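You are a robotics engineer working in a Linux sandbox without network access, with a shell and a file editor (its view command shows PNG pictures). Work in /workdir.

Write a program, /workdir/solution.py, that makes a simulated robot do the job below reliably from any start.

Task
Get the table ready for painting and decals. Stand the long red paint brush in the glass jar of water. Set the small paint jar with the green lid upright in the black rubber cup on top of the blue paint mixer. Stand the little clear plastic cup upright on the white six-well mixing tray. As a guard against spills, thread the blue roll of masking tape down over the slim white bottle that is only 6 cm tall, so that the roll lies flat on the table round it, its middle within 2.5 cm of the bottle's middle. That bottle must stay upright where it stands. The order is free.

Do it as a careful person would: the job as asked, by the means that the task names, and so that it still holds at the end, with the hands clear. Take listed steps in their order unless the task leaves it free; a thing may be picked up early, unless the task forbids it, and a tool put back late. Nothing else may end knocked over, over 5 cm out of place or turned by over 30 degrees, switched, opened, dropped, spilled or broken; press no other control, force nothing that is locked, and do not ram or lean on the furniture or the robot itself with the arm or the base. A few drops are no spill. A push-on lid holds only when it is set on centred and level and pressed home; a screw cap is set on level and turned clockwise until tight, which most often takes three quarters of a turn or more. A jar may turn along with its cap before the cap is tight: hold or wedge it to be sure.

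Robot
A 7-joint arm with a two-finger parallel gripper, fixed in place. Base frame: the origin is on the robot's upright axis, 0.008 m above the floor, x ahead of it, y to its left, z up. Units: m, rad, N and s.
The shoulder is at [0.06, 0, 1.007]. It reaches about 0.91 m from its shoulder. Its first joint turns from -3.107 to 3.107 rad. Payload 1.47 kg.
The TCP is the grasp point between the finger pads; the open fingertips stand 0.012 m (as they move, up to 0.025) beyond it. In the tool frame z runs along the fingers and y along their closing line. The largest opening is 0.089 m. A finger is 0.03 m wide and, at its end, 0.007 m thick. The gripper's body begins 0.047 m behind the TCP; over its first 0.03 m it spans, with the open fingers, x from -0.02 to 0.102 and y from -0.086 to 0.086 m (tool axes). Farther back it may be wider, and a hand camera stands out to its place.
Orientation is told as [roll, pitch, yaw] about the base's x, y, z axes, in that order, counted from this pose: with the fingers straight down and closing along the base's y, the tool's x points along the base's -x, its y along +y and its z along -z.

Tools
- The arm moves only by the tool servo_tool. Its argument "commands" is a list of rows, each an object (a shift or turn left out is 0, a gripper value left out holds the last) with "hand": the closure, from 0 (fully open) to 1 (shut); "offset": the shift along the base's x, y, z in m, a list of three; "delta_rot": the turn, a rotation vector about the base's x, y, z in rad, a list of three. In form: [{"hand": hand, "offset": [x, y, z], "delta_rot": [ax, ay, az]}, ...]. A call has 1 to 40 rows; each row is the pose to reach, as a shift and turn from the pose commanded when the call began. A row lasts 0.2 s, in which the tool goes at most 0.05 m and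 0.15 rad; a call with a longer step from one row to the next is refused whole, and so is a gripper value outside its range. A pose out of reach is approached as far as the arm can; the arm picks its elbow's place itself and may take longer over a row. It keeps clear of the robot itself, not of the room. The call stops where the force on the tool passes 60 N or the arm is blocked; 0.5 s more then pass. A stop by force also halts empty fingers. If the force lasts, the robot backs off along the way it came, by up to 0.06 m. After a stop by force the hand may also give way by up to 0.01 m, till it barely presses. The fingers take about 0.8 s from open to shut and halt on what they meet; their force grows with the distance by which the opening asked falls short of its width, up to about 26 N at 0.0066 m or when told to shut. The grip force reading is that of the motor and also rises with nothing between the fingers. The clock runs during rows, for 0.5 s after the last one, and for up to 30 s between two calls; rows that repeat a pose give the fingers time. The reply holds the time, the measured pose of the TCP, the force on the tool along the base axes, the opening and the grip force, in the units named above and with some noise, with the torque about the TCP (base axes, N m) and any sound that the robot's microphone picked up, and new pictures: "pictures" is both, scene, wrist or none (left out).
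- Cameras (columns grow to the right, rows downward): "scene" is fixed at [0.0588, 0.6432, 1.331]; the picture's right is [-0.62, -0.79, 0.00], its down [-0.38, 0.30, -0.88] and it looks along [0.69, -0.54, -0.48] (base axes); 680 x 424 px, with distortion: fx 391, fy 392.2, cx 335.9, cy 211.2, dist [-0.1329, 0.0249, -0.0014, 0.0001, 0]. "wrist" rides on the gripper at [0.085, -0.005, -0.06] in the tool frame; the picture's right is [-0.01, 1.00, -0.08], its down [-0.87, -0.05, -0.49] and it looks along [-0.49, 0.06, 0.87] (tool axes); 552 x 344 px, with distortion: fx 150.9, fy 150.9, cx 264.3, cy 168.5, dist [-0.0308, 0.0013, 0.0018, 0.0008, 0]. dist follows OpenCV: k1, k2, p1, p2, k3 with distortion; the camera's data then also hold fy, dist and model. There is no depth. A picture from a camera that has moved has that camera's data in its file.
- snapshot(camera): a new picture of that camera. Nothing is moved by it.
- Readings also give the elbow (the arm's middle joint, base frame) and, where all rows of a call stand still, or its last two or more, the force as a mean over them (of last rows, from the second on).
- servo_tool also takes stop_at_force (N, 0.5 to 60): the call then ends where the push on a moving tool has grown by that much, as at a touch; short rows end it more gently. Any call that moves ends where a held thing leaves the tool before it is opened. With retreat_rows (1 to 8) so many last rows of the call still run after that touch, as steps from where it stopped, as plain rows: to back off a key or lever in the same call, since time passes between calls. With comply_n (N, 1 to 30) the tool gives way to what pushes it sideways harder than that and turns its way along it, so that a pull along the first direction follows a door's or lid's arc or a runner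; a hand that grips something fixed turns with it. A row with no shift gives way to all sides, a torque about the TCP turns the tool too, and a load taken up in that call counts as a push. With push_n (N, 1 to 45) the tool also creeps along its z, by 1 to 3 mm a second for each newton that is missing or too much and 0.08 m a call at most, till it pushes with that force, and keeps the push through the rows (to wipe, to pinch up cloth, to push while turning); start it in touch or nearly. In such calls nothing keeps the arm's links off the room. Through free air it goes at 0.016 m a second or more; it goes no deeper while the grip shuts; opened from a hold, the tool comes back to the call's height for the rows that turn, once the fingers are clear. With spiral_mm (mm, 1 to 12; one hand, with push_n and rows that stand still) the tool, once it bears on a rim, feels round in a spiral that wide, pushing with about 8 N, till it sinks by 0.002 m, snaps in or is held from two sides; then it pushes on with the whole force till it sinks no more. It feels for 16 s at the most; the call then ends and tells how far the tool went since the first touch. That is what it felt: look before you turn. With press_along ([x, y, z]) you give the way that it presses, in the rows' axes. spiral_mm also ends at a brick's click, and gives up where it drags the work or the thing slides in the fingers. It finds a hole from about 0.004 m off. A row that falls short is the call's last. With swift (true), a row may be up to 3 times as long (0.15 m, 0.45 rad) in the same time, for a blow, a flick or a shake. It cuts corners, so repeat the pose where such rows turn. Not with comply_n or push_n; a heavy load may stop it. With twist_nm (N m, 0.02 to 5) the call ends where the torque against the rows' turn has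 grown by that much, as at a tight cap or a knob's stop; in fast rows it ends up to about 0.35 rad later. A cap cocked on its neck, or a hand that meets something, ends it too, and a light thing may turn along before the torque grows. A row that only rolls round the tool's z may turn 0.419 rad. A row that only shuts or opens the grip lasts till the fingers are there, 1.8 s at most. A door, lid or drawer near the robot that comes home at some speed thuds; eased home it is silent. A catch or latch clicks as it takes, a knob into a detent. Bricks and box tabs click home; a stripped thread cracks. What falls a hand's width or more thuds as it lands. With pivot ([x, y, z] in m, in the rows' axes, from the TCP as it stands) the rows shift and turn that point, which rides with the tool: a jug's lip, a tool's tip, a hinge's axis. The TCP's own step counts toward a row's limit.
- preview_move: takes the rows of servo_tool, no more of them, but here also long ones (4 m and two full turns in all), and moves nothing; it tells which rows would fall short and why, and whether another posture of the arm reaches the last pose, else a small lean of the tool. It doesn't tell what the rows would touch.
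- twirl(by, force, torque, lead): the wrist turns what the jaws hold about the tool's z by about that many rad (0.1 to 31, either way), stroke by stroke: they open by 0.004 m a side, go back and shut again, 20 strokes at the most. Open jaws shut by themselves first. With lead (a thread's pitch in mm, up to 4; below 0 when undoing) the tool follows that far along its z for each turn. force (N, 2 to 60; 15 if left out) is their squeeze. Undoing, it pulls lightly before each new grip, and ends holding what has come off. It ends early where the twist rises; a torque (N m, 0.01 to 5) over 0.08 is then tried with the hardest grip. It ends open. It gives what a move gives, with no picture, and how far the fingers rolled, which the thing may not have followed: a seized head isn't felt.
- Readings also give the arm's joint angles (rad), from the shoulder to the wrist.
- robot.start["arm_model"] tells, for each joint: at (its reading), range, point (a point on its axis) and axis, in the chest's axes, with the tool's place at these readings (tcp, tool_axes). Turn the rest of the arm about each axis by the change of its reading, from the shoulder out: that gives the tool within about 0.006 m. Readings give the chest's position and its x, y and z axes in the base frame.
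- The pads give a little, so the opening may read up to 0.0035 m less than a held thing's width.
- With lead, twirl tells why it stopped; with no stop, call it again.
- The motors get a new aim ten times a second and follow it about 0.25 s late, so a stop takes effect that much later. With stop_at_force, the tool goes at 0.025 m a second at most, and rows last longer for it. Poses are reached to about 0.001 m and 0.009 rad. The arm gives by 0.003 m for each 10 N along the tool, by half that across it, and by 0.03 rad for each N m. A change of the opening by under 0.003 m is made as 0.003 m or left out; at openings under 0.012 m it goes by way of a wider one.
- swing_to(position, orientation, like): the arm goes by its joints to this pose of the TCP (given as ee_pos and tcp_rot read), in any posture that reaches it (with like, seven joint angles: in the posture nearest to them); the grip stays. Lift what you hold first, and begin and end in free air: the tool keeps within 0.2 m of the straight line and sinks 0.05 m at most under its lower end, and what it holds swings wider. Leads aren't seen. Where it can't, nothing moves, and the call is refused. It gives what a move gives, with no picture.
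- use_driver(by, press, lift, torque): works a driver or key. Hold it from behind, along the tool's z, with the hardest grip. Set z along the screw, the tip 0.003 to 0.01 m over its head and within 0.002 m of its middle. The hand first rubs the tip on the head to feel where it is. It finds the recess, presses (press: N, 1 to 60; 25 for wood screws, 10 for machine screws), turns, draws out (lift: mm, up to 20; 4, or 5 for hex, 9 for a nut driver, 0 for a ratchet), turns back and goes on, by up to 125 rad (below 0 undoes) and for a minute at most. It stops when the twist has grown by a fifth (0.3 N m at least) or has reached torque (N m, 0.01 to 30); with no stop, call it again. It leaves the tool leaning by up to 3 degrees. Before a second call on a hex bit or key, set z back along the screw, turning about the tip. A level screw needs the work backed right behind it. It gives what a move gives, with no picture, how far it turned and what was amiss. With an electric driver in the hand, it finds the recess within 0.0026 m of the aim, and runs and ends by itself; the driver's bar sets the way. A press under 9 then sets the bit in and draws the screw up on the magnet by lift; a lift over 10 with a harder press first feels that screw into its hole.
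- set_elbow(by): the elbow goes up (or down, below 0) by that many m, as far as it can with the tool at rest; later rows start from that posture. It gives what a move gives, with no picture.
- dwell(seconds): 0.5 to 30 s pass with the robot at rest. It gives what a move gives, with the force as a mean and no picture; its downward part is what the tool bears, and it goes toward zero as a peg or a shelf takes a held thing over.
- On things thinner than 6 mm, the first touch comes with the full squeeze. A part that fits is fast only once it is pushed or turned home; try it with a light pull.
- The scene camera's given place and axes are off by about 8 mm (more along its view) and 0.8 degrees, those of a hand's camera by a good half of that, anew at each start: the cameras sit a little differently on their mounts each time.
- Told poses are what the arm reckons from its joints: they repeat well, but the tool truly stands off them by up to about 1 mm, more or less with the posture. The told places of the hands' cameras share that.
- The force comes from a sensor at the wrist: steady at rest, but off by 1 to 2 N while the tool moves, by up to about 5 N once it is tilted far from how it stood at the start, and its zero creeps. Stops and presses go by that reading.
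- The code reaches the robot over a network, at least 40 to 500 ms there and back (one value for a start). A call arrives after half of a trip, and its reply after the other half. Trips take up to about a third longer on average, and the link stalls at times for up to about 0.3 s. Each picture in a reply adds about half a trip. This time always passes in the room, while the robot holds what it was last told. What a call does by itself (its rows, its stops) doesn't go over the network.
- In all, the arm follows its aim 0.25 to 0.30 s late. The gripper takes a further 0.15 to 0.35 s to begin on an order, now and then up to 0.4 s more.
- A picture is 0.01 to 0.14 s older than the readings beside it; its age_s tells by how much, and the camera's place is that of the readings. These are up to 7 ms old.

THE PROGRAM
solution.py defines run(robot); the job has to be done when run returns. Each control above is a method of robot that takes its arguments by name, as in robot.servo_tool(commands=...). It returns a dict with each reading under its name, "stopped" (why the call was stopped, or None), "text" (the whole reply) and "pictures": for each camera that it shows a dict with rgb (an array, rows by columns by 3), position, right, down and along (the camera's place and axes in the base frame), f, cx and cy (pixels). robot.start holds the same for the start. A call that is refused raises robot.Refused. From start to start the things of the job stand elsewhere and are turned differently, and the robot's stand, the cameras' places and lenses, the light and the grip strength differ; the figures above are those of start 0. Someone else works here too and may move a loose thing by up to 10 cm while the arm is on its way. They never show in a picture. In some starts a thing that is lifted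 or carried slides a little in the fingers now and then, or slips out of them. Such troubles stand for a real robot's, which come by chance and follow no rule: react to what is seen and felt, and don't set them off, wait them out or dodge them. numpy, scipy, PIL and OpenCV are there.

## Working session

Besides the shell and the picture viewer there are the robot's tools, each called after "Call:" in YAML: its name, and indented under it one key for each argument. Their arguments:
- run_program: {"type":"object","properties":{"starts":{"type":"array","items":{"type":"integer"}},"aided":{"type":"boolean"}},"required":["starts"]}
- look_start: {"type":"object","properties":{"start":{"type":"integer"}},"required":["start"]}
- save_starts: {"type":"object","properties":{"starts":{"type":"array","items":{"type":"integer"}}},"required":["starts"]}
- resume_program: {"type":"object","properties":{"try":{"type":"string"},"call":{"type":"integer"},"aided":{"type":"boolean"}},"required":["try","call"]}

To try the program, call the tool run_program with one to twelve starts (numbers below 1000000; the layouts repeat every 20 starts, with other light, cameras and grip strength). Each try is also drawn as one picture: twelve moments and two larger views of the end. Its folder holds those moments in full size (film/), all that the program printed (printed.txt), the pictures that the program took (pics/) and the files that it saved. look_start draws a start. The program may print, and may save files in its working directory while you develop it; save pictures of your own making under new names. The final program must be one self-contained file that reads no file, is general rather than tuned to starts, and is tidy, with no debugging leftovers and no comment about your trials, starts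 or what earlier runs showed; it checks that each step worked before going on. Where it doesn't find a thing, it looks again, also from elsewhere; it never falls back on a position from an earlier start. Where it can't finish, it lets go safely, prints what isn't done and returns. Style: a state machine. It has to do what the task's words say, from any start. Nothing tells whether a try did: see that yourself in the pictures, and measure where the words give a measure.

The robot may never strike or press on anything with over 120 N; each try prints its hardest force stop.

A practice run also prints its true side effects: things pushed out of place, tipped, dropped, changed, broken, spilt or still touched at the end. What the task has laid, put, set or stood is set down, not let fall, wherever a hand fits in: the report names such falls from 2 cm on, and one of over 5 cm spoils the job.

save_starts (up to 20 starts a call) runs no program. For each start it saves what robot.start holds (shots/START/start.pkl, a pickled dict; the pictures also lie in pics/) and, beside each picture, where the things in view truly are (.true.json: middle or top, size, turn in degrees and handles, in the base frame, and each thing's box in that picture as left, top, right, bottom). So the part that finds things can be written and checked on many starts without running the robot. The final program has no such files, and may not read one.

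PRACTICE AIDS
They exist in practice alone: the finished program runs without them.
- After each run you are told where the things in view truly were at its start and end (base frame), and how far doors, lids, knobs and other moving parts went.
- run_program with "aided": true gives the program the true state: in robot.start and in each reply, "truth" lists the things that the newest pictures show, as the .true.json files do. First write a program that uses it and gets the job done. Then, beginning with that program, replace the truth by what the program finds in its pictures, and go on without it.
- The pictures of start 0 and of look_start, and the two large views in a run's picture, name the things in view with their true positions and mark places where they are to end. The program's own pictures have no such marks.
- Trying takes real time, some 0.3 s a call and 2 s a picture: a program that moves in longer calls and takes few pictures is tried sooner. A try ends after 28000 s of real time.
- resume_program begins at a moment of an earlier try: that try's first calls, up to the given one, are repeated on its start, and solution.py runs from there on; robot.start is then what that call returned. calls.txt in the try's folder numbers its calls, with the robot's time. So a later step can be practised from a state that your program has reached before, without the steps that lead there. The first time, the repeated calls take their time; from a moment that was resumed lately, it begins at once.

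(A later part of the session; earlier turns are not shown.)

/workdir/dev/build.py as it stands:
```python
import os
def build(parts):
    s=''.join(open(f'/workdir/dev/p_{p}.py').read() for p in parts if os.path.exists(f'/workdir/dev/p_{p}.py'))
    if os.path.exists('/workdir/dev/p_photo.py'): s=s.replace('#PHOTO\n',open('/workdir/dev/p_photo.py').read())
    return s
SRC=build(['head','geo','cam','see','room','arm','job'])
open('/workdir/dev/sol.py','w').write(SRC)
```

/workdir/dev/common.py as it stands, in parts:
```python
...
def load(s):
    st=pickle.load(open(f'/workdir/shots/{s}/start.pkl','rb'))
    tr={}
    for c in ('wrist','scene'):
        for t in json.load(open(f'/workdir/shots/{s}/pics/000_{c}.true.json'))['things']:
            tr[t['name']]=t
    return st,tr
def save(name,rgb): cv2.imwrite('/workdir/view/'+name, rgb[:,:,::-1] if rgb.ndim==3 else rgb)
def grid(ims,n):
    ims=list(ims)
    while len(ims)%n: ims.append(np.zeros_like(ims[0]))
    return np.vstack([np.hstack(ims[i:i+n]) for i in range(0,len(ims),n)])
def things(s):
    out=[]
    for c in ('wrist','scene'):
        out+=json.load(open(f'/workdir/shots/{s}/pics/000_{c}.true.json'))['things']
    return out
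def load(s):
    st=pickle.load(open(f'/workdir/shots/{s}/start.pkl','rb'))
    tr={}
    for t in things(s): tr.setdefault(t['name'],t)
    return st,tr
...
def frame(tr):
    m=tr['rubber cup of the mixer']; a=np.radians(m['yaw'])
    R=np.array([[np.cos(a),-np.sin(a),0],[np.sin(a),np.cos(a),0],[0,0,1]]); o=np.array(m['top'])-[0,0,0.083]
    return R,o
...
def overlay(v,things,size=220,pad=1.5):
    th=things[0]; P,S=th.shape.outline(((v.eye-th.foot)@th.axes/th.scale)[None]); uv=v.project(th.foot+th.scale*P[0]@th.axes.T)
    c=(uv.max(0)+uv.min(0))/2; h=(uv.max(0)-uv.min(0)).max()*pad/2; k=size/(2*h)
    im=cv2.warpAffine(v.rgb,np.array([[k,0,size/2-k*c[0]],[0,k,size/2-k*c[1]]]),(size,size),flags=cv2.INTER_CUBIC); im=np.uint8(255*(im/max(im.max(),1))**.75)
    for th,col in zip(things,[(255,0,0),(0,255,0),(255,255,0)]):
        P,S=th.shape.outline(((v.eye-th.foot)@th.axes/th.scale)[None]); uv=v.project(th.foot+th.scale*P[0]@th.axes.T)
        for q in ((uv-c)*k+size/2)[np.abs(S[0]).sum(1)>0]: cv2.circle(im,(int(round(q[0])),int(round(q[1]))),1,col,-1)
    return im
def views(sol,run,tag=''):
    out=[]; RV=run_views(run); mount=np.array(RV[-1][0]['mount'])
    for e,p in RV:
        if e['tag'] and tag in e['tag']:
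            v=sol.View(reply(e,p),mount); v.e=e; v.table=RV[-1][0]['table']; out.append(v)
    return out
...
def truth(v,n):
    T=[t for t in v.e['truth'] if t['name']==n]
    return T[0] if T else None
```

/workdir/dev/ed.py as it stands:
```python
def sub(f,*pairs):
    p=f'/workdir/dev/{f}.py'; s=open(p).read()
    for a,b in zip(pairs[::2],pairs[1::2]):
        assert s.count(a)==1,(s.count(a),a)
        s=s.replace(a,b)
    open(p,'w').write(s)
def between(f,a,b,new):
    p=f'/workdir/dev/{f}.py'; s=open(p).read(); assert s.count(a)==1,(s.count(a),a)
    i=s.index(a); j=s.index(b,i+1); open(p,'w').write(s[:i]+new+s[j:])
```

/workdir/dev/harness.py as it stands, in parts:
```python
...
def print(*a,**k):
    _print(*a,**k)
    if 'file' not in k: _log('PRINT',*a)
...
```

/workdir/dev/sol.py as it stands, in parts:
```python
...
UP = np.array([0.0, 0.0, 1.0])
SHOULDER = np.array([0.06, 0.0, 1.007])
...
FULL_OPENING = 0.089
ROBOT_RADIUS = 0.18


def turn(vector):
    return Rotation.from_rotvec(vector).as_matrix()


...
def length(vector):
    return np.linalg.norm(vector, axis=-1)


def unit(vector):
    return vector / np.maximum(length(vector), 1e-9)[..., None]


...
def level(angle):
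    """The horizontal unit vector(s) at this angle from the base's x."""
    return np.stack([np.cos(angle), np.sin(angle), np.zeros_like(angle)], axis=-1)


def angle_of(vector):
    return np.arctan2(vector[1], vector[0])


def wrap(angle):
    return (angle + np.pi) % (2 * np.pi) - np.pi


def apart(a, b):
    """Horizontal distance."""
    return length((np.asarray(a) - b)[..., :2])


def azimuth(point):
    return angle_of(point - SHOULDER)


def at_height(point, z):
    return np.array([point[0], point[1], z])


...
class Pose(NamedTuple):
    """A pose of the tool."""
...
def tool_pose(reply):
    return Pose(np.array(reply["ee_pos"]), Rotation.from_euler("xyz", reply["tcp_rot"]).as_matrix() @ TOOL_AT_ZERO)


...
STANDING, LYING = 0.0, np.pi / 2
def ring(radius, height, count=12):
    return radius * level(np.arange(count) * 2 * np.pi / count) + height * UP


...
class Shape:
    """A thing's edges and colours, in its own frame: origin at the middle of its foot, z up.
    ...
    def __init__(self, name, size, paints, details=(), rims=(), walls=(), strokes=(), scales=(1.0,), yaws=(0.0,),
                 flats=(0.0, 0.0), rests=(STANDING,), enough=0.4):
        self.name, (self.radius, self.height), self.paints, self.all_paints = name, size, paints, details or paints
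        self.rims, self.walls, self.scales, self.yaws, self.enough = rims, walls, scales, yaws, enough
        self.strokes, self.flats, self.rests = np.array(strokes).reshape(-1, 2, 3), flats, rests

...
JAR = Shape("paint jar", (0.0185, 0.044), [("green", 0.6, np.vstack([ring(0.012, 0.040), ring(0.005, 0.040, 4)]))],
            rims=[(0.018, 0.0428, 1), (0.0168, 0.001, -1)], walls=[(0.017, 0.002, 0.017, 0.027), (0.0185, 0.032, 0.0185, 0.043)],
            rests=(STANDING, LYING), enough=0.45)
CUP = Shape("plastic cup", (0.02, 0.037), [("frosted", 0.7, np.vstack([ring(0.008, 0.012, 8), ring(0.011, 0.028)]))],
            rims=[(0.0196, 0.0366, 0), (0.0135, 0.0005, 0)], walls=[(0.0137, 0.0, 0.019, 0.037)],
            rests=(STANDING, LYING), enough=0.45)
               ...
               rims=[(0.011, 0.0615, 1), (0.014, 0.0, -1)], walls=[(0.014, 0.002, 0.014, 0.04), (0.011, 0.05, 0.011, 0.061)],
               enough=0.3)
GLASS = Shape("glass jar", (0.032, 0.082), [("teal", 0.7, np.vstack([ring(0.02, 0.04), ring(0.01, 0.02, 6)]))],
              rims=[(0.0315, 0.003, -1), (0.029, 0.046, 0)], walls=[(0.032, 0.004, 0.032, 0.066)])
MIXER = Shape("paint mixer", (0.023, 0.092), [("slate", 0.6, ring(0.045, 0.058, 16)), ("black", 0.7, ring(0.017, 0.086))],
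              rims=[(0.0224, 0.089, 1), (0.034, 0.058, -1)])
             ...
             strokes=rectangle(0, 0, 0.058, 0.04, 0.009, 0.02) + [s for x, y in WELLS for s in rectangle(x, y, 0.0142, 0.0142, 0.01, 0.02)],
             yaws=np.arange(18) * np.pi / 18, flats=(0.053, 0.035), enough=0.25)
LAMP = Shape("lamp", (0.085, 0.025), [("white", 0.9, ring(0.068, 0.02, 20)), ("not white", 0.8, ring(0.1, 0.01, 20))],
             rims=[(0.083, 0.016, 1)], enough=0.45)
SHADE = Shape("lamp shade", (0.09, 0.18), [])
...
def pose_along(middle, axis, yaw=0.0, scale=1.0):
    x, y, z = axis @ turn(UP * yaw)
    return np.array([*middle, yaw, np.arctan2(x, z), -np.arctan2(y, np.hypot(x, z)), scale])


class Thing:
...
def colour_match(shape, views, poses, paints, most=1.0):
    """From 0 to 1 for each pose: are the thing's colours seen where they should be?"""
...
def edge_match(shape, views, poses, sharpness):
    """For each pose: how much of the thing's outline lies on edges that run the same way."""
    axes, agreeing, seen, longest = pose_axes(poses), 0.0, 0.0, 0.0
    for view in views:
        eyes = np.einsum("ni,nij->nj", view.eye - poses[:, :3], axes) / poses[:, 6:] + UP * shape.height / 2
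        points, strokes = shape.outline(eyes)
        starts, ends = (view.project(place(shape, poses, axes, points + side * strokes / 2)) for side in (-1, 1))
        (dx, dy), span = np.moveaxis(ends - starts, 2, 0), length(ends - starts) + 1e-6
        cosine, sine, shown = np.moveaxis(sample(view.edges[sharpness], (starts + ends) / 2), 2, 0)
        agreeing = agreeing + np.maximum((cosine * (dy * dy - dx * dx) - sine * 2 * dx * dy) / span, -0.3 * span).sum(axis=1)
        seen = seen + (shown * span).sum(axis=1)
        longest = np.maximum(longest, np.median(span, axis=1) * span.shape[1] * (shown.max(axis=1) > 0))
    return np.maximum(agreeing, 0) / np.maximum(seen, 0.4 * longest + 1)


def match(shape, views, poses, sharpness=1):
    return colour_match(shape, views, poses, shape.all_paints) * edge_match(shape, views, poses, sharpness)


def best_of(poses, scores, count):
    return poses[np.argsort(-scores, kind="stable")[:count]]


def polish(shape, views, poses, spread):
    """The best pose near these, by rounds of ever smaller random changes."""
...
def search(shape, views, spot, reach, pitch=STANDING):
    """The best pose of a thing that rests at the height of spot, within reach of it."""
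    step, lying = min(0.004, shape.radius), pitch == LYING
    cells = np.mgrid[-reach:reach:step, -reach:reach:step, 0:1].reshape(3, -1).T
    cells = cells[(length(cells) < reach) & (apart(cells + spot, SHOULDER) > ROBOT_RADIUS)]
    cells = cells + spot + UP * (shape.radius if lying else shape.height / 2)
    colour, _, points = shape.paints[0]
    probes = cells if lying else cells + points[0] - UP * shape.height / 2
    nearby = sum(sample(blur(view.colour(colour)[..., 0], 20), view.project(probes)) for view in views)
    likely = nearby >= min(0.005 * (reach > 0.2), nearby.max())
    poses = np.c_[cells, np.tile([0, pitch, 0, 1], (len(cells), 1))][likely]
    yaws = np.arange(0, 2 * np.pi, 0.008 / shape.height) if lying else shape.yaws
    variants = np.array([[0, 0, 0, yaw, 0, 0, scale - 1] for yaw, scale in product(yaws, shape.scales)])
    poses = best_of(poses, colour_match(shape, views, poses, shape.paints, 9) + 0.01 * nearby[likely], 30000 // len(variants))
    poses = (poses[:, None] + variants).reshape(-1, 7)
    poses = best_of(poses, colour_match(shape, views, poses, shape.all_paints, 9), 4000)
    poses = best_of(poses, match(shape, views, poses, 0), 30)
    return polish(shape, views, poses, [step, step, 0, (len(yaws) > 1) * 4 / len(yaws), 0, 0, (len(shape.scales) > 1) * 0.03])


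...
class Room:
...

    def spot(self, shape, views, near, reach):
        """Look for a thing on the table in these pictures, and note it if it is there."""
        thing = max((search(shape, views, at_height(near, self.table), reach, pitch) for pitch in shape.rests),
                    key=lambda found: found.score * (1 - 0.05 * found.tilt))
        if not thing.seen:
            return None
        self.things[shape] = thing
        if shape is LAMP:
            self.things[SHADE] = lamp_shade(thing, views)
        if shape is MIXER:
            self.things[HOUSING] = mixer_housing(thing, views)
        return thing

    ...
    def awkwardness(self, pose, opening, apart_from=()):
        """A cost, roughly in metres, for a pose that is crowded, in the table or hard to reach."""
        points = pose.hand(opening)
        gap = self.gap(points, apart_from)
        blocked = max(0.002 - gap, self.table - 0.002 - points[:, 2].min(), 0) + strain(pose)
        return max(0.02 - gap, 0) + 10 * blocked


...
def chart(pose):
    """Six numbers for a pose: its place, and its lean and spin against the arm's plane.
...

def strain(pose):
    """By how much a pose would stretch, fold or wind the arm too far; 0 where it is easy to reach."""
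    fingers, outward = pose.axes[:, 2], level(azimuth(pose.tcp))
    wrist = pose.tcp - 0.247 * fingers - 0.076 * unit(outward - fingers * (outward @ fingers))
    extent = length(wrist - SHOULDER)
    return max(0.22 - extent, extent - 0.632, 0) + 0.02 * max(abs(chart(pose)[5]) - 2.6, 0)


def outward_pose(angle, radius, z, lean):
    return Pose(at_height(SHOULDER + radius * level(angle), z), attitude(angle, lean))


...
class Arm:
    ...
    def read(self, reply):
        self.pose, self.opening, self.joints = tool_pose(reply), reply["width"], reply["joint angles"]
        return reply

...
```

View /workdir/view/f.png

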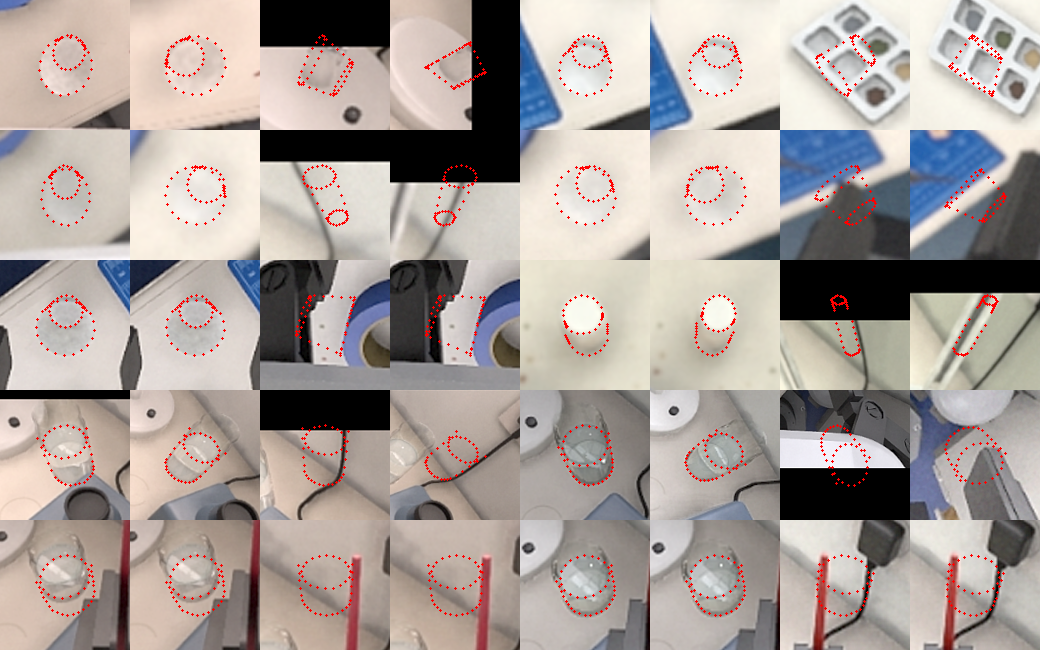

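```bash
cd /workdir/dev && cat > /tmp/a.py <<'EOF'
import build,sol,sys
from sol import *
from common import *
ims=[]
for r in ['009_start0']+[f'010_start{s}' for s in (1,2,3,4,6,8,10,11)]:
    V=views(sol,r,'align:paint jar'); v=V[0]
    m=truth(v,'rubber cup of the mixer'); R,o=frame({m['name']:m}); z=truth(v,'paint mixer')['foot_top_z'][0]
    th=search(MIXER,[v],at_height(o,z),.01)
    mc=truth(v,'mixer cup')
    j=min([t for t in v.e['truth'] if t['name']=='paint jar'],key=lambda t:apart(t['centre'],v.tcp))
    print(r,'err tab',np.round((th.foot-o)@R*1000,1),'heading',round(float(wrap(Pose(v.tcp,v.tool).heading-angle_of(R[:,0]))),2),'tab err',round((v.table-z)*1000,1),'mc',mc and np.round((mc['centre']-o)@R*1000,1),mc and mc['size'],'hold err tool',np.round((np.array(v.e['hold'][:3])-j['centre'])@v.tool*1000,1),j.get('tilt'))
for r,tag in (('010_start10','approach:plastic cup'),('010_start1','approach:paint brush'),('010_start1','locate:plastic cup'),('010_start4','align:paint jar')):
    v=views(sol,r,tag)[0]; im=np.uint8(255*(v.rgb/255)**.6); c,_=cv2.findContours(np.uint8(v.unhidden),cv2.RETR_LIST,cv2.CHAIN_APPROX_NONE); cv2.drawContours(im,c,-1,(255,0,0),1); ims.append(im)
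save('f.png',grid(ims,2))
EOF
PYTHONPATH=. python /tmp/a.py
```

```text
Traceback (most recent call last):
  File "/tmp/a.py", line 1, in <module>
    import build,sol,sys
  File "/workdir/dev/sol.py", line 7, in <module>
    import cv2
ModuleNotFoundError: No module named 'cv2'
```

View /workdir/view/f.png

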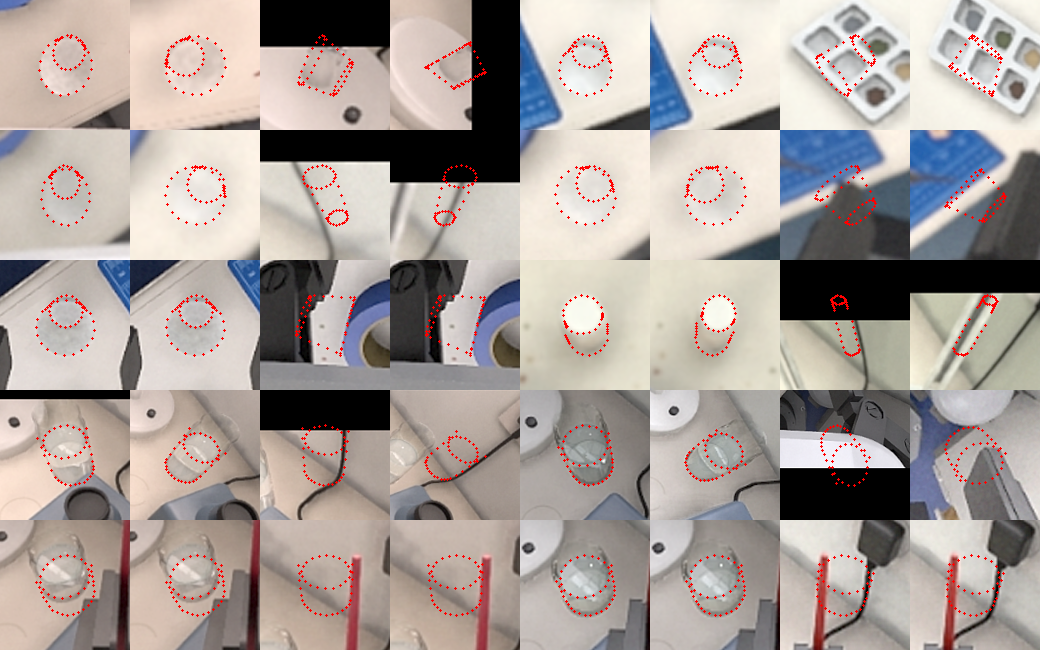

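```bash
cd /workdir/dev && python - < /tmp/a.py
```

```text
Traceback (most recent call last):
  File "<stdin>", line 11, in <module>
KeyError: 'size'
```

```bash
cd /workdir/dev && sed -i "s/,mc and mc\['size'\]//" /tmp/a.py && python - < /tmp/a.py
```

```text
009_start0 err tab [-0.9 -0.8  0. ] heading 0.86 tab err 1.8 mc [ 0.  0. 82.] hold err tool [ 2.6 -0.6 -2.3] 0
010_start1 err tab [-0.5 -1.6  0. ] heading 0.84 tab err 1.8 mc [ 0.  0. 82.] hold err tool [ 4.4  1.2 -4. ] 6
010_start2 err tab [-1.4 -0.8  0. ] heading 0.57 tab err -1.2 mc [ 0.  0. 81.] hold err tool [ 4.2 -0.4 -4.3] 6
010_start3 err tab [-1.5  0.9  0. ] heading 0.7 tab err 3.0 mc [ 0.  0. 82.] hold err tool [ 4.9 -1.1 -5.5] 6
010_start4 err tab [-0.5 -0.2  0. ] heading 0.79 tab err 2.4 mc [ 0.  0. 82.] hold err tool [ 4.6  0.4 -3.2] 7
010_start6 err tab [-0.2 -0.8  0. ] heading 0.7 tab err -0.7 mc [ 0.  0. 82.] hold err tool [ 4.1 -0.4 -4.2] 8
010_start8 err tab [-1.5 -0.8  0. ] heading 0.68 tab err 1.3 mc [ 0.  0. 82.] hold err tool [ 4.7 -0.2 -4. ] 6
010_start10 err tab [-1.7 -0.7  0. ] heading 0.69 tab err 4.8 mc [ 0.  0. 82.] hold err tool [ 5.3 -0.5 -5.4] 7
010_start11 err tab [-0.9 -0.4  0. ] heading 0.77 tab err -0.4 mc [ 0.  0. 82.] hold err tool [-0.2 -0.6 -0.9] 0
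```

View /workdir/view/f.png

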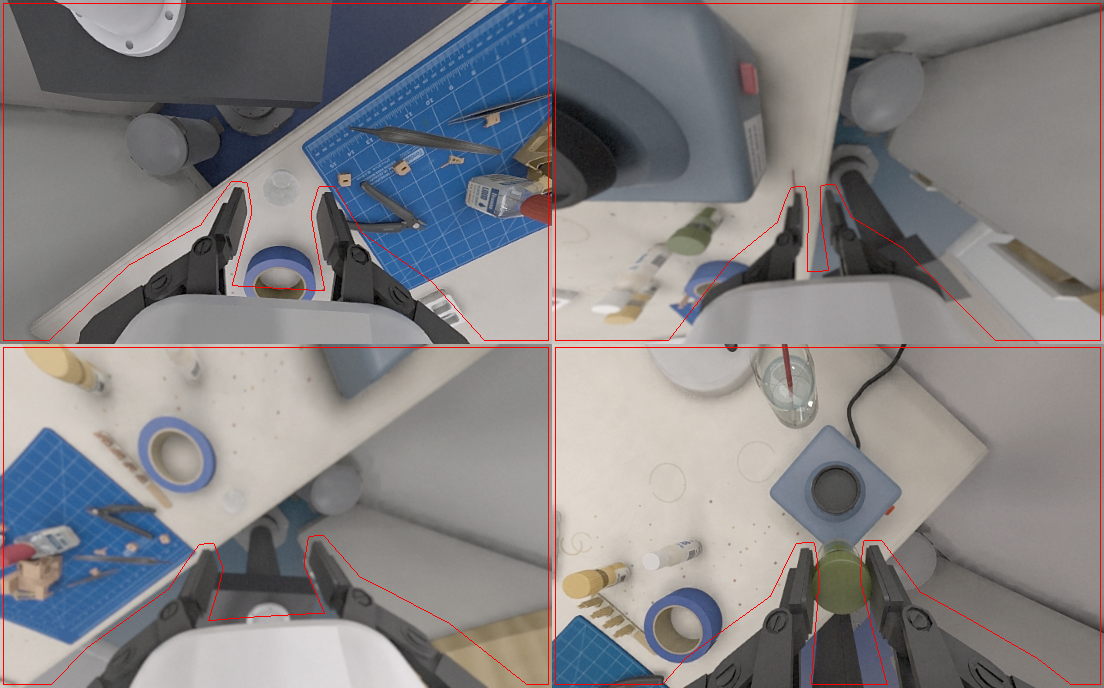

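```bash
cd /workdir/dev && python - <<'EOF'
import re,json,numpy as np
for s in (3,8,4):
    st='';out=[];last=None
    for l in open(f'/workdir/runs/010_start{s}/out.txt'):
        if l.startswith('STATE'): st=l.split()[1].split(':')[0][:4]+':'+l.split(':')[1].split(' cpu')[0][-3:]
        m=re.search(r'q=(\[.*?\])(.*)',l)
        if m:
            q=json.loads(m[1]); k=(q[2],q[4],q[5],q[6])
            if last is None or np.abs(np.subtract(k,last)).max()>.35: out.append(f"{st}{list(k)}".replace(' ','').replace('0.','.')+('!' if 'block' in m[2] else '')); last=k
    print(s,' '.join(out[:40]))
EOF
```

```text
3 surv:[-.1,-.1,.8,.1] surv:[.0,-.2,-.2,.1] loca:ush[.0,.0,.4,-.0] appr:ush[-.3,-.0,1.0,-2.3] appr:ush[-.3,.1,.6,-2.5] alig:ush[-.1,-.4,.2,-.6] alig:ush[.4,-2.7,.3,2.7] set_:ush[.2,-2.1,.2,2.0] set_:ush[.3,-2.4,.4,2.4] rele:ush[.2,-1.8,.2,1.9] loca:jar[.5,-.0,.7,.0] gras:jar[.4,-.4,.3,.4] rele:jar[.5,-.2,.7,.3] choo:jar[.3,.3,.8,-.2] choo:jar[-.1,-.0,.8,.0] loca:cup[-.0,.4,-.2,-.3] loca:cup[.6,.2,1.0,-.1] appr:cup[.7,.5,.3,-.3] alig:cup[.6,-.6,.5,.3] choo:cup[.6,.5,.9,-.4] choo:cup[.0,.0,.8,-.0] loca:ape[-.0,.2,-.2,-.2] loca:ape[.4,-.1,.8,.1] loca:ape[-.1,.5,-.2,-.4] loca:ape[.7,-.2,.8,.1] loca:ape[.6,.5,.9,-.4] loca:ape[1.0,1.8,.1,-1.5] reco:ape[.5,1.4,-.1,-1.1] choo:ape[.6,.6,.9,-.4] choo:ape[.1,.1,.8,-.1] loca:ape[-.0,.3,-.2,-.3] loca:ape[.2,.2,.8,-.1] loca:ape[-.1,.7,-.2,-.6] loca:ape[.7,-.2,.8,.1] loca:ape[.6,.5,.9,-.4] loca:ape[1.0,1.8,.1,-1.5] loca:ape[1.0,-.3,.8,.2] with:ape[.6,.5,.9,-.4]
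8 surv:[-.1,-.1,.8,.1] surv:[-.1,.1,-.3,-.1] loca:ush[.4,.5,.4,-.3] appr:ush[.7,-.3,.7,1.0] alig:ush[.3,2.7,.4,-2.8] set_:ush[-.2,3.0,.2,-3.0] reco:ush[.5,2.7,-.9,-2.1] choo:ush[2.0,2.4,-1.1,-2.4] choo:ush[.0,.0,.8,-.0] loca:ush[-.0,-.0,-.5,.0] loca:ush[.0,.0,.3,-.0] appr:ush[.1,-.0,.6,.8] alig:ush[-.3,2.7,.4,-2.8] set_:ush[-.7,3.0,.5,-2.5] rele:ush[-.7,2.5,.1,-2.4] choo:ush[-2.3,.9,1.1,-.7] choo:ush[.1,.1,.8,-.1] appr:jar[.2,-.0,.3,.0] loca:cup[.2,.1,1.0,-.1] appr:cup[1.1,.2,.6,1.4] alig:cup[.9,-1.0,.6,.6] choo:cup[2.4,-.7,1.0,.6] choo:cup[.1,.1,.8,-.1] appr:ape[-.0,-.0,.3,.1] alig:ape[-.2,.2,.5,-.3]
4 surv:[.1,.1,.8,-.1] surv:[-.1,.2,-.3,-.2] loca:ush[.6,.2,.9,-.1] appr:ush[.4,.1,.7,-2.0] alig:ush[.5,.5,-.1,-.9] alig:ush[.2,.3,-.9,-.1] set_:ush[.1,.7,-.6,-.5] loca:jar[.7,2.8,-.9,-2.8] loca:jar[1.1,2.6,-1.0,-2.6] gras:jar[.8,2.3,-.6,-2.4] choo:jar[2.0,2.5,-1.0,-2.5] choo:jar[-.1,-.1,.8,.1] appr:cup[.6,.0,1.2,2.1] appr:cup[.8,-.1,1.0,2.7] alig:cup[.8,-.3,.7,1.1] alig:cup[.7,-.8,.5,.5] choo:cup[.7,.6,.9,-.5] choo:cup[.1,.1,.8,-.0] appr:ape[-.1,.3,.4,-.6] appr:ape[-.1,.1,.3,-.1] with:ape[-.1,-.1,.8,.1]
```

```bash
cd /workdir/dev && python - <<'EOF'
from ed import *
sub('p_see',
'''CUP = Shape("plastic cup", (0.02, 0.037), [("frosted", 0.7, np.vstack([ring(0.008, 0.012, 8), ring(0.011, 0.028)]))],
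''','''CUP_BODY = ("frosted", 0.7, np.vstack([ring(0.008, 0.012, 8), ring(0.011, 0.028)]))
CUP = Shape("plastic cup", (0.02, 0.037), [CUP_BODY, ("not frosted", 0.7, ring(0.032, 0.02))], [CUP_BODY],
''',
'''    return np.maximum(agreeing, 0) / np.maximum(seen, 0.4 * longest + 1)''',
'''    return np.maximum(agreeing, 0) / np.maximum(seen, (0.55 + 0.1 * len(views)) * longest + 1)''',
'''    poses = best_of(poses, colour_match(shape, views, poses, shape.paints, 9) + 0.01 * nearby[likely], 30000 // len(variants))
''','''    scores = colour_match(shape, views, poses, shape.paints, 9) + 0.01 * nearby[likely]
    poses = best_of(poses, scores, min(4000, 30000 // len(variants)))
''',
'''            rests=(STANDING, LYING), enough=0.45)
CUP_BODY''','''            rests=(STANDING, LYING), enough=0.6)
CUP_BODY''',
'''               enough=0.3)''','''               enough=0.4)''',
'flats=(0.053, 0.035), enough=0.25)','flats=(0.053, 0.035), enough=0.45)',
'rims=[(0.083, 0.016, 1)], enough=0.45)','rims=[(0.083, 0.016, 1)], enough=0.55)',
'walls=[(0.032, 0.004, 0.032, 0.066)])','walls=[(0.032, 0.004, 0.032, 0.066)], enough=0.45)',
'[("teal", 0.7,','[("teal", 0.4,')
EOF
export OMP_NUM_THREADS=1; time python t_e.py 010 CUP GLASS BOTTLE LAMP BRUSH
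cat > t_h.py <<'EOF'
import build,sol,sys
from sol import *
from common import *
cv2.setNumThreads(1)
for key,tag,n in (('JAR','paint jar','paint jar'),('CUP','plastic cup','mixing cup')):
  for d in sorted(glob.glob(f'/workdir/runs/{sys.argv[1]}_start*')):
    r=d[14:]; out=[]
    for v in [v for v in views(sol,r,tag) if v.e['hold']][:2]:
        t=min([t for t in v.e['truth'] if t['name']==n],key=lambda t:apart(t['centre'],v.tcp)); c=np.array(t['centre'])
        if t.get('tilt',0)>2: continue
        h=Pose(v.tcp,v.tool).heading; sh=getattr(sol,key); p=pose_along(c,UP,h)[None]; H=turn(UP*h)
        a=polish(sh,[v],p,[.002,.002,0,0,0,0,0]); b=polish(sh,[v],p,[.003,.003,.003,0,.1,0,0])
        out.append(f"s0 {match(sh,[v],p)[0]:.2f} xy {a.score:.2f} {np.round((a.middle-c)@H*1000,1)[:2]} free {b.score:.2f} {np.round((b.foot-c+UP*sh.height/2)@H*1000)} {np.degrees(b.pose[4]):.0f}")
    print(key,r[9:],' | '.join(out))
EOF
python t_h.py 010
```

```text
CUP survey true min 0.48 (10) med 0.65 | false max 0.57 (6 [0.44, 0.11]) | err med 1.3 max 2.6 (2) lying/standing 0.91
CUP locate true min 0.53 (1) med 0.69 | false max 0.43 (1 [-0.47, -0.12]) | err med 1.0 max 1.7 (3) lying/standing 0.73
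CUP hover true min 0.56 (2) med 0.68 | false max 0.52 (10 [-0.27, -0.03]) | err med 1.2 max 2.0 (1) lying/standing 0.65
GLASS survey true min 0.63 (3) med 0.78 | false max 0.34 (1 [0.17, 0.36]) | err med 1.2 max 3.1 (3) 
GLASS align true min 0.59 (1) med 0.79 | false max 0.37 (3 [0.19, 0.09]) | err med 2.8 max 3.7 (6) 
BOTTLE survey true min 0.51 (3) med 0.76 | false max 0.57 (6 [0.23, 0.44]) | err med 1.0 max 1.9 (6) 
BOTTLE align true min 0.66 (1) med 0.72 | false max 0.28 (2 [-0.26, 0.23]) | err med 1.1 max 1.7 (1) 
LAMP survey true min 0.72 (2) med 0.87 | false max 0.46 (11 [-0.74, 0.2]) | err med 6.2 max 8.7 (4) 
BRUSH survey true min 0.53 (1) med 0.74 | false max 0.23 (2 [-0.69, 0.04]) | err med 2.1 max 7.2 (2) 
BRUSH locate true min 0.57 (1) med 0.84 | false max 0.07 (10 [0.06, -0.05]) | err med 1.2 max 4.7 (1) 
BRUSH hover true min 0.26 (1) med 0.91 | false max 0.15 (1 [0.05, -0.05]) | err med 3.3 max 48.4 (1) 
JAR 1 s0 0.67 xy 0.79 [ 1. -1.] free 0.91 [ 2. -2.  5.] 6
JAR 10 s0 0.75 xy 0.77 [-1.2 -0.1] free 0.87 [1. 0. 7.] 7
JAR 11 s0 0.72 xy 0.85 [-0.8 -0.3] free 0.85 [-1. -0.  0.] 0 | s0 0.35 xy 0.81 [-1.7  0.2] free 0.86 [-0. -0.  6.] 7
JAR 2 s0 0.73 xy 0.76 [-0.5 -0.9] free 0.92 [ 0. -0.  5.] 6
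JAR 3 s0 0.68 xy 0.72 [-0.5  0.5] free 0.92 [2. 1. 7.] 6
JAR 4 s0 0.64 xy 0.78 [-1.3 -0.4] free 0.94 [ 0. -0.  5.] 7
JAR 6 s0 0.78 xy 0.78 [-0.4  0.5] free 0.92 [1. 0. 6.] 8
JAR 8 s0 0.73 xy 0.74 [-1.5  0. ] free 0.93 [0. 0. 6.] 6
CUP 1 s0 0.65 xy 0.72 [-0.4 -1.5] free 0.73 [-1. -1. -1.] -1 | s0 0.67 xy 0.72 [-0.2 -1.6] free 0.73 [-2. -2. -3.] 0
CUP 10 s0 0.51 xy 0.61 [-1.5 -0.8] free 0.66 [ 0. -0.  1.] -3 | s0 0.42 xy 0.43 [0.1 0.3] free 0.44 [1. 0. 1.] -2
CUP 11 s0 0.79 xy 0.80 [0.1 0.1] free 0.80 [-1.  1. -2.] -1 | s0 0.72 xy 0.69 [-0.2 -0.4] free 0.78 [-1.  0. -2.] -2
CUP 2 s0 0.61 xy 0.63 [-0.4 -0.5] free 0.64 [-1. -1. -3.] -1 | s0 0.70 xy 0.75 [-0.7  0. ] free 0.78 [-1. -0. -2.] -1
CUP 3 s0 0.68 xy 0.67 [-0.2  1. ] free 0.80 [-0.  1. -1.] -2 | s0 0.50 xy 0.64 [1.2 0.5] free 0.65 [-0.  0. -3.] -2
CUP 4 s0 0.62 xy 0.81 [1.2 0.2] free 0.80 [-0. -0. -3.] -2 | s0 0.73 xy 0.80 [ 0.1 -0.7] free 0.85 [-1. -1. -2.] -2
CUP 6 s0 0.80 xy 0.79 [0.5 0.6] free 0.82 [-1.  0. -3.] -1 | s0 0.66 xy 0.76 [ 0.5 -0.9] free 0.79 [-1. -1. -2.] -1
CUP 8 s0 0.70 xy 0.73 [ 0.3 -0.3] free 0.79 [ 1. -1. -1.] -2
real	1m42.710s
user	3m1.749s
sys	0m15.220s
```

```bash
cd /workdir/dev && python - <<'EOF'
import build,sol,sys
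from sol import *
from common import *
ims=[]
for s in (4,3,8):
    v=[v for v in views(sol,f'010_start{s}','paint jar') if v.e['hold']][0]
    t=min([t for t in v.e['truth'] if t['name']=='paint jar'],key=lambda t:apart(t['centre'],v.tcp)); print(t,truth(v,'jar lid'),v.opening) if s==4 else 0
    p=pose_along(t['centre'],UP,Pose(v.tcp,v.tool).heading)
    ims.append(overlay(v,[Thing(JAR,p),polish(JAR,[v],p[None],[.003,.003,.003,0,.1,0,0])],340,1.3))
save('f.png',grid(ims,3))
EOF
```

```text
{'name': 'paint jar', 'centre': [0.533, 0.1, 0.802], 'size': [0.034, 0.034, 0.041], 'yaw': -63.0, 'tilt': 0, 'foot_top_z': [0.782, 0.823]} {'name': 'jar lid', 'centre': [0.533, 0.1, 0.82], 'size': [0.037, 0.037, 0.012], 'yaw': -63.0, 'tilt': 0, 'foot_top_z': [0.814, 0.826]} 0.036
```

View /workdir/view/f.png

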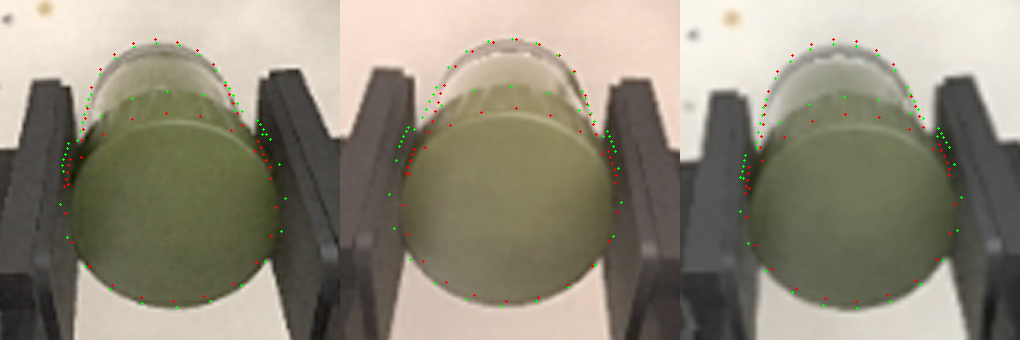

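```bash
cd /workdir/dev && python - <<'EOF'
from ed import *
sub('p_see',
'''            rims=[(0.018, 0.0428, 1), (0.0168, 0.001, -1)], walls=[(0.017, 0.002, 0.017, 0.027), (0.0185, 0.032, 0.0185, 0.043)],
            rests=(STANDING, LYING), enough=0.6)''',
'''            rims=[(0.018, 0.0432, 1), (0.0183, 0.032, -1), (0.0168, 0.001, -1)],
            walls=[(0.017, 0.002, 0.017, 0.027), (0.0185, 0.032, 0.0185, 0.043)], rests=(STANDING, LYING), enough=0.6)''',
'''    cells = cells[(length(cells) < reach) & (apart(cells + spot, SHOULDER) > ROBOT_RADIUS)]
''','''    distance = apart(cells + spot, SHOULDER)
    cells = cells[(length(cells) < reach) & (distance > NEAREST) & (distance < FARTHEST + 2 * shape.radius)]
''')
sub('p_geo','ROBOT_RADIUS = 0.18\n','NEAREST, FARTHEST = 0.18, 0.86  # how far from the shoulder things are looked for\n')
EOF
sed -i "s/c=np.array(t\['centre'\])$/c=np.array(t['centre'])+UP*.0015*(key=='JAR')/" t_h.py; python t_h.py 010 | grep JAR; export OMP_NUM_THREADS=1; python t_e.py 010 JAR
python - <<'EOF'
import sol
from sol import *
from common import *
R_=[];G=[];T_=[]
for s in range(60):
    st,tr=load(s); R,o=frame(tr); R_.append(apart(o+R@[.051,.295,0],SHOULDER))
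print(max(R_))
EOF
```

```text
JAR 1 s0 0.63 xy 0.77 [ 1.7 -1.1] free 0.79 [ 2. -2.  4.] 6
JAR 10 s0 0.73 xy 0.74 [ 0.1 -0.1] free 0.75 [-1.  0. -2.] -2
JAR 11 s0 0.79 xy 0.83 [ 0.3 -0.4] free 0.81 [-1. -0. -2.] 0 | s0 0.63 xy 0.80 [-0.6  0.3] free 0.79 [-2.  0. -1.] 1
JAR 2 s0 0.75 xy 0.79 [ 0.6 -0.5] free 0.95 [-15.  -0.   0.] 24
JAR 3 s0 0.76 xy 0.80 [0.5 0.7] free 0.96 [-13.   1.   2.] 22
JAR 4 s0 0.83 xy 0.86 [-0.1 -0.4] free 0.86 [-0. -0. -2.] -2
JAR 6 s0 0.77 xy 0.80 [0.9 0.2] free 0.85 [-1.  1. -3.] -2
JAR 8 s0 0.79 xy 0.79 [-0.2 -0.1] free 0.91 [-18.   0.   1.] 27
JAR survey true min 0.76 (3) med 0.82 | false max 0.52 (1 [-0.33, 0.18]) | err med 0.9 max 1.6 (1) lying/standing 0.65
JAR locate true min 0.88 (3) med 0.91 | false max 0.43 (10 [-0.3, 0.05]) | err med 0.5 max 1.3 (3) lying/standing 0.51
JAR hover true min 0.86 (1) med 0.91 | false max 0.13 (10 [-0.13, -0.14]) | err med 0.7 max 0.9 (2) lying/standing 0.56
0.8812032069325524
```

```bash
cd /workdir/dev && python - <<'EOF'
from ed import *
between('p_room','    def spot(self','        self.things[shape] = thing','''    def set_table(self, height):
        for shape, thing in self.things.items():
            self.things[shape] = Thing(shape, thing.pose + np.eye(7)[2] * (height - self.table), thing.score)
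        self.table = height

    def spot(self, shape, views, near, reach):
        """Look for a thing on the table in these pictures, first where it was last, and note it if it is there."""
        known, thing = self.things.get(shape), None
        if known and len(shape.rests) == 1 and shape.rests[0] == STANDING or known and known.tilt == STANDING:
            thing = search(shape, views, at_height(known.middle, self.table), 0.01)
        if not (thing and thing.seen and thing.score > 0.85 * known.score > 0):
            thing = max((search(shape, views, at_height(near, self.table), reach, pitch) for pitch in shape.rests),
                        key=lambda found: found.score * (1 - 0.1 * found.tilt))
        if not thing.seen:
            return None
''')
sub('p_room','if known and len(shape.rests) == 1 and shape.rests[0] == STANDING or known and known.tilt == STANDING:','if known and known.seen and known.tilt == STANDING:','0.85 * known.score > 0)','0.85 * known.score)',
'''        return max(0.02 - gap, 0) + 10 * blocked''','''        return max(0.02 - gap, 0) + 10 * blocked + 0.02 * np.clip(0.2 - wrist_bend(pose), 0, 0.3)''')
between('p_arm','def strain(pose)','def outward_pose','''def wrist_point(pose):
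    """Where the forearm ends, counted from the shoulder."""
    fingers, outward = pose.axes[:, 2], level(azimuth(pose.tcp))
    return pose.tcp - 0.247 * fingers - 0.076 * unit(outward - fingers * (outward @ fingers)) - SHOULDER


def strain(pose):
    """By how much a pose would stretch, fold or wind the arm too far; 0 where it is easy to reach."""
    extent = length(wrist_point(pose))
    return max(0.22 - extent, extent - 0.632, 0) + 0.02 * max(abs(chart(pose)[5]) - 2.6, 0)


def posture(pose):
    """About the joint angles for a pose, with the elbow straight above the arm's line."""
    upper, fore, wrist = 0.2977, 0.3512, wrist_point(pose)
    extent, rise = np.clip(length(wrist), 0.1, 0.645), np.arcsin(unit(wrist)[2])
    at_shoulder = np.arccos((upper ** 2 + extent ** 2 - fore ** 2) / (2 * upper * extent))
    at_wrist = np.arccos((fore ** 2 + extent ** 2 - upper ** 2) / (2 * fore * extent))
    *_, pitch, spin = chart(pose)
    return np.array([azimuth(pose.tcp), 1.394 - rise - at_shoulder, 0, 2.742 - at_shoulder - at_wrist,
                     0, 1.348 + pitch + rise - at_wrist, -spin])


def wrist_bend(pose):
    return posture(pose)[5]


''')
EOF
python - <<'EOF'
import build,sol,re
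from sol import *
from common import *
L=open('/workdir/runs/010_start4/out.txt').read().split('\n'); Q={int(m[1]):json.loads(m[2]) for l in L if (m:=re.search(r'#(\d+).*q=(\[.*?\])',l))}
for l in list(open('/workdir/runs/010_start4/log.jsonl'))[1::3]:
    e=json.loads(l); print(e['tag'][:10],Q[e['n']],posture(tool_pose(e)).round(1))
print([j['range'] for j in load(0)[0]['arm_model']['joints']] if isinstance(load(0)[0]['arm_model'],dict) else load(0)[0]['arm_model'])
EOF
```

```text
survey: [0.5, -0.6, 0.1, 2.6, 0.1, 0.8, -0.1] [ 0.6 -0.6  0.   0.5  0.   0.8 -0. ]
survey: [0.1, -0.6, -0.1, 2.6, -0.1, 0.8, 0.1] [-0.  -0.6  0.   0.5  0.   0.8 -0. ]
survey: [0.7, -0.2, -0.2, 2.8, 0.3, -0.3, -0.3] [ 0.4 -0.2  0.   0.3  0.  -0.3 -0. ]
locate:pai [-0.4, -0.3, 0.7, 2.4, 0.2, 0.9, -0.2] [ 0.4 -0.2  0.   0.7  0.   0.9  0. ]
align:pain [-0.1, 0.1, 0.2, 2.7, 0.3, -0.9, -0.1] [-0.   0.1  0.   0.5  0.  -0.8  0.1]
locate:pai [-0.5, 0.5, 1.1, 1.8, 2.6, -1.0, -2.6] [ 0.3 -0.1  0.   0.7  0.   0.7  0. ]
align:pain [-0.7, 0.4, 1.0, 1.9, 2.5, -0.7, -2.6] [-0.  -0.   0.   0.7  0.   0.3 -0. ]
locate:pla [0.4, -0.5, 0.1, 2.7, 0.1, 1.0, -0.1] [ 0.5 -0.5  0.   0.4  0.   1.   0. ]
align:plas [0.1, 0.7, 0.7, 1.8, -0.8, 0.5, 0.5] [ 0.8  0.5  0.   1.3  0.   0.4 -0. ]
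locate:mas [0.6, -0.2, 0.1, 2.5, 0.0, 0.7, -0.0] [ 0.7 -0.2  0.   0.6  0.   0.7  0. ]
lift:maski [0.5, 0.1, -0.1, 2.6, 0.0, 0.3, -0.1] [ 0.4  0.1  0.   0.6  0.   0.3 -0.1]Traceback (most recent call last):
  File "<stdin>", line 7, in <module>
KeyError: 'joints'
```

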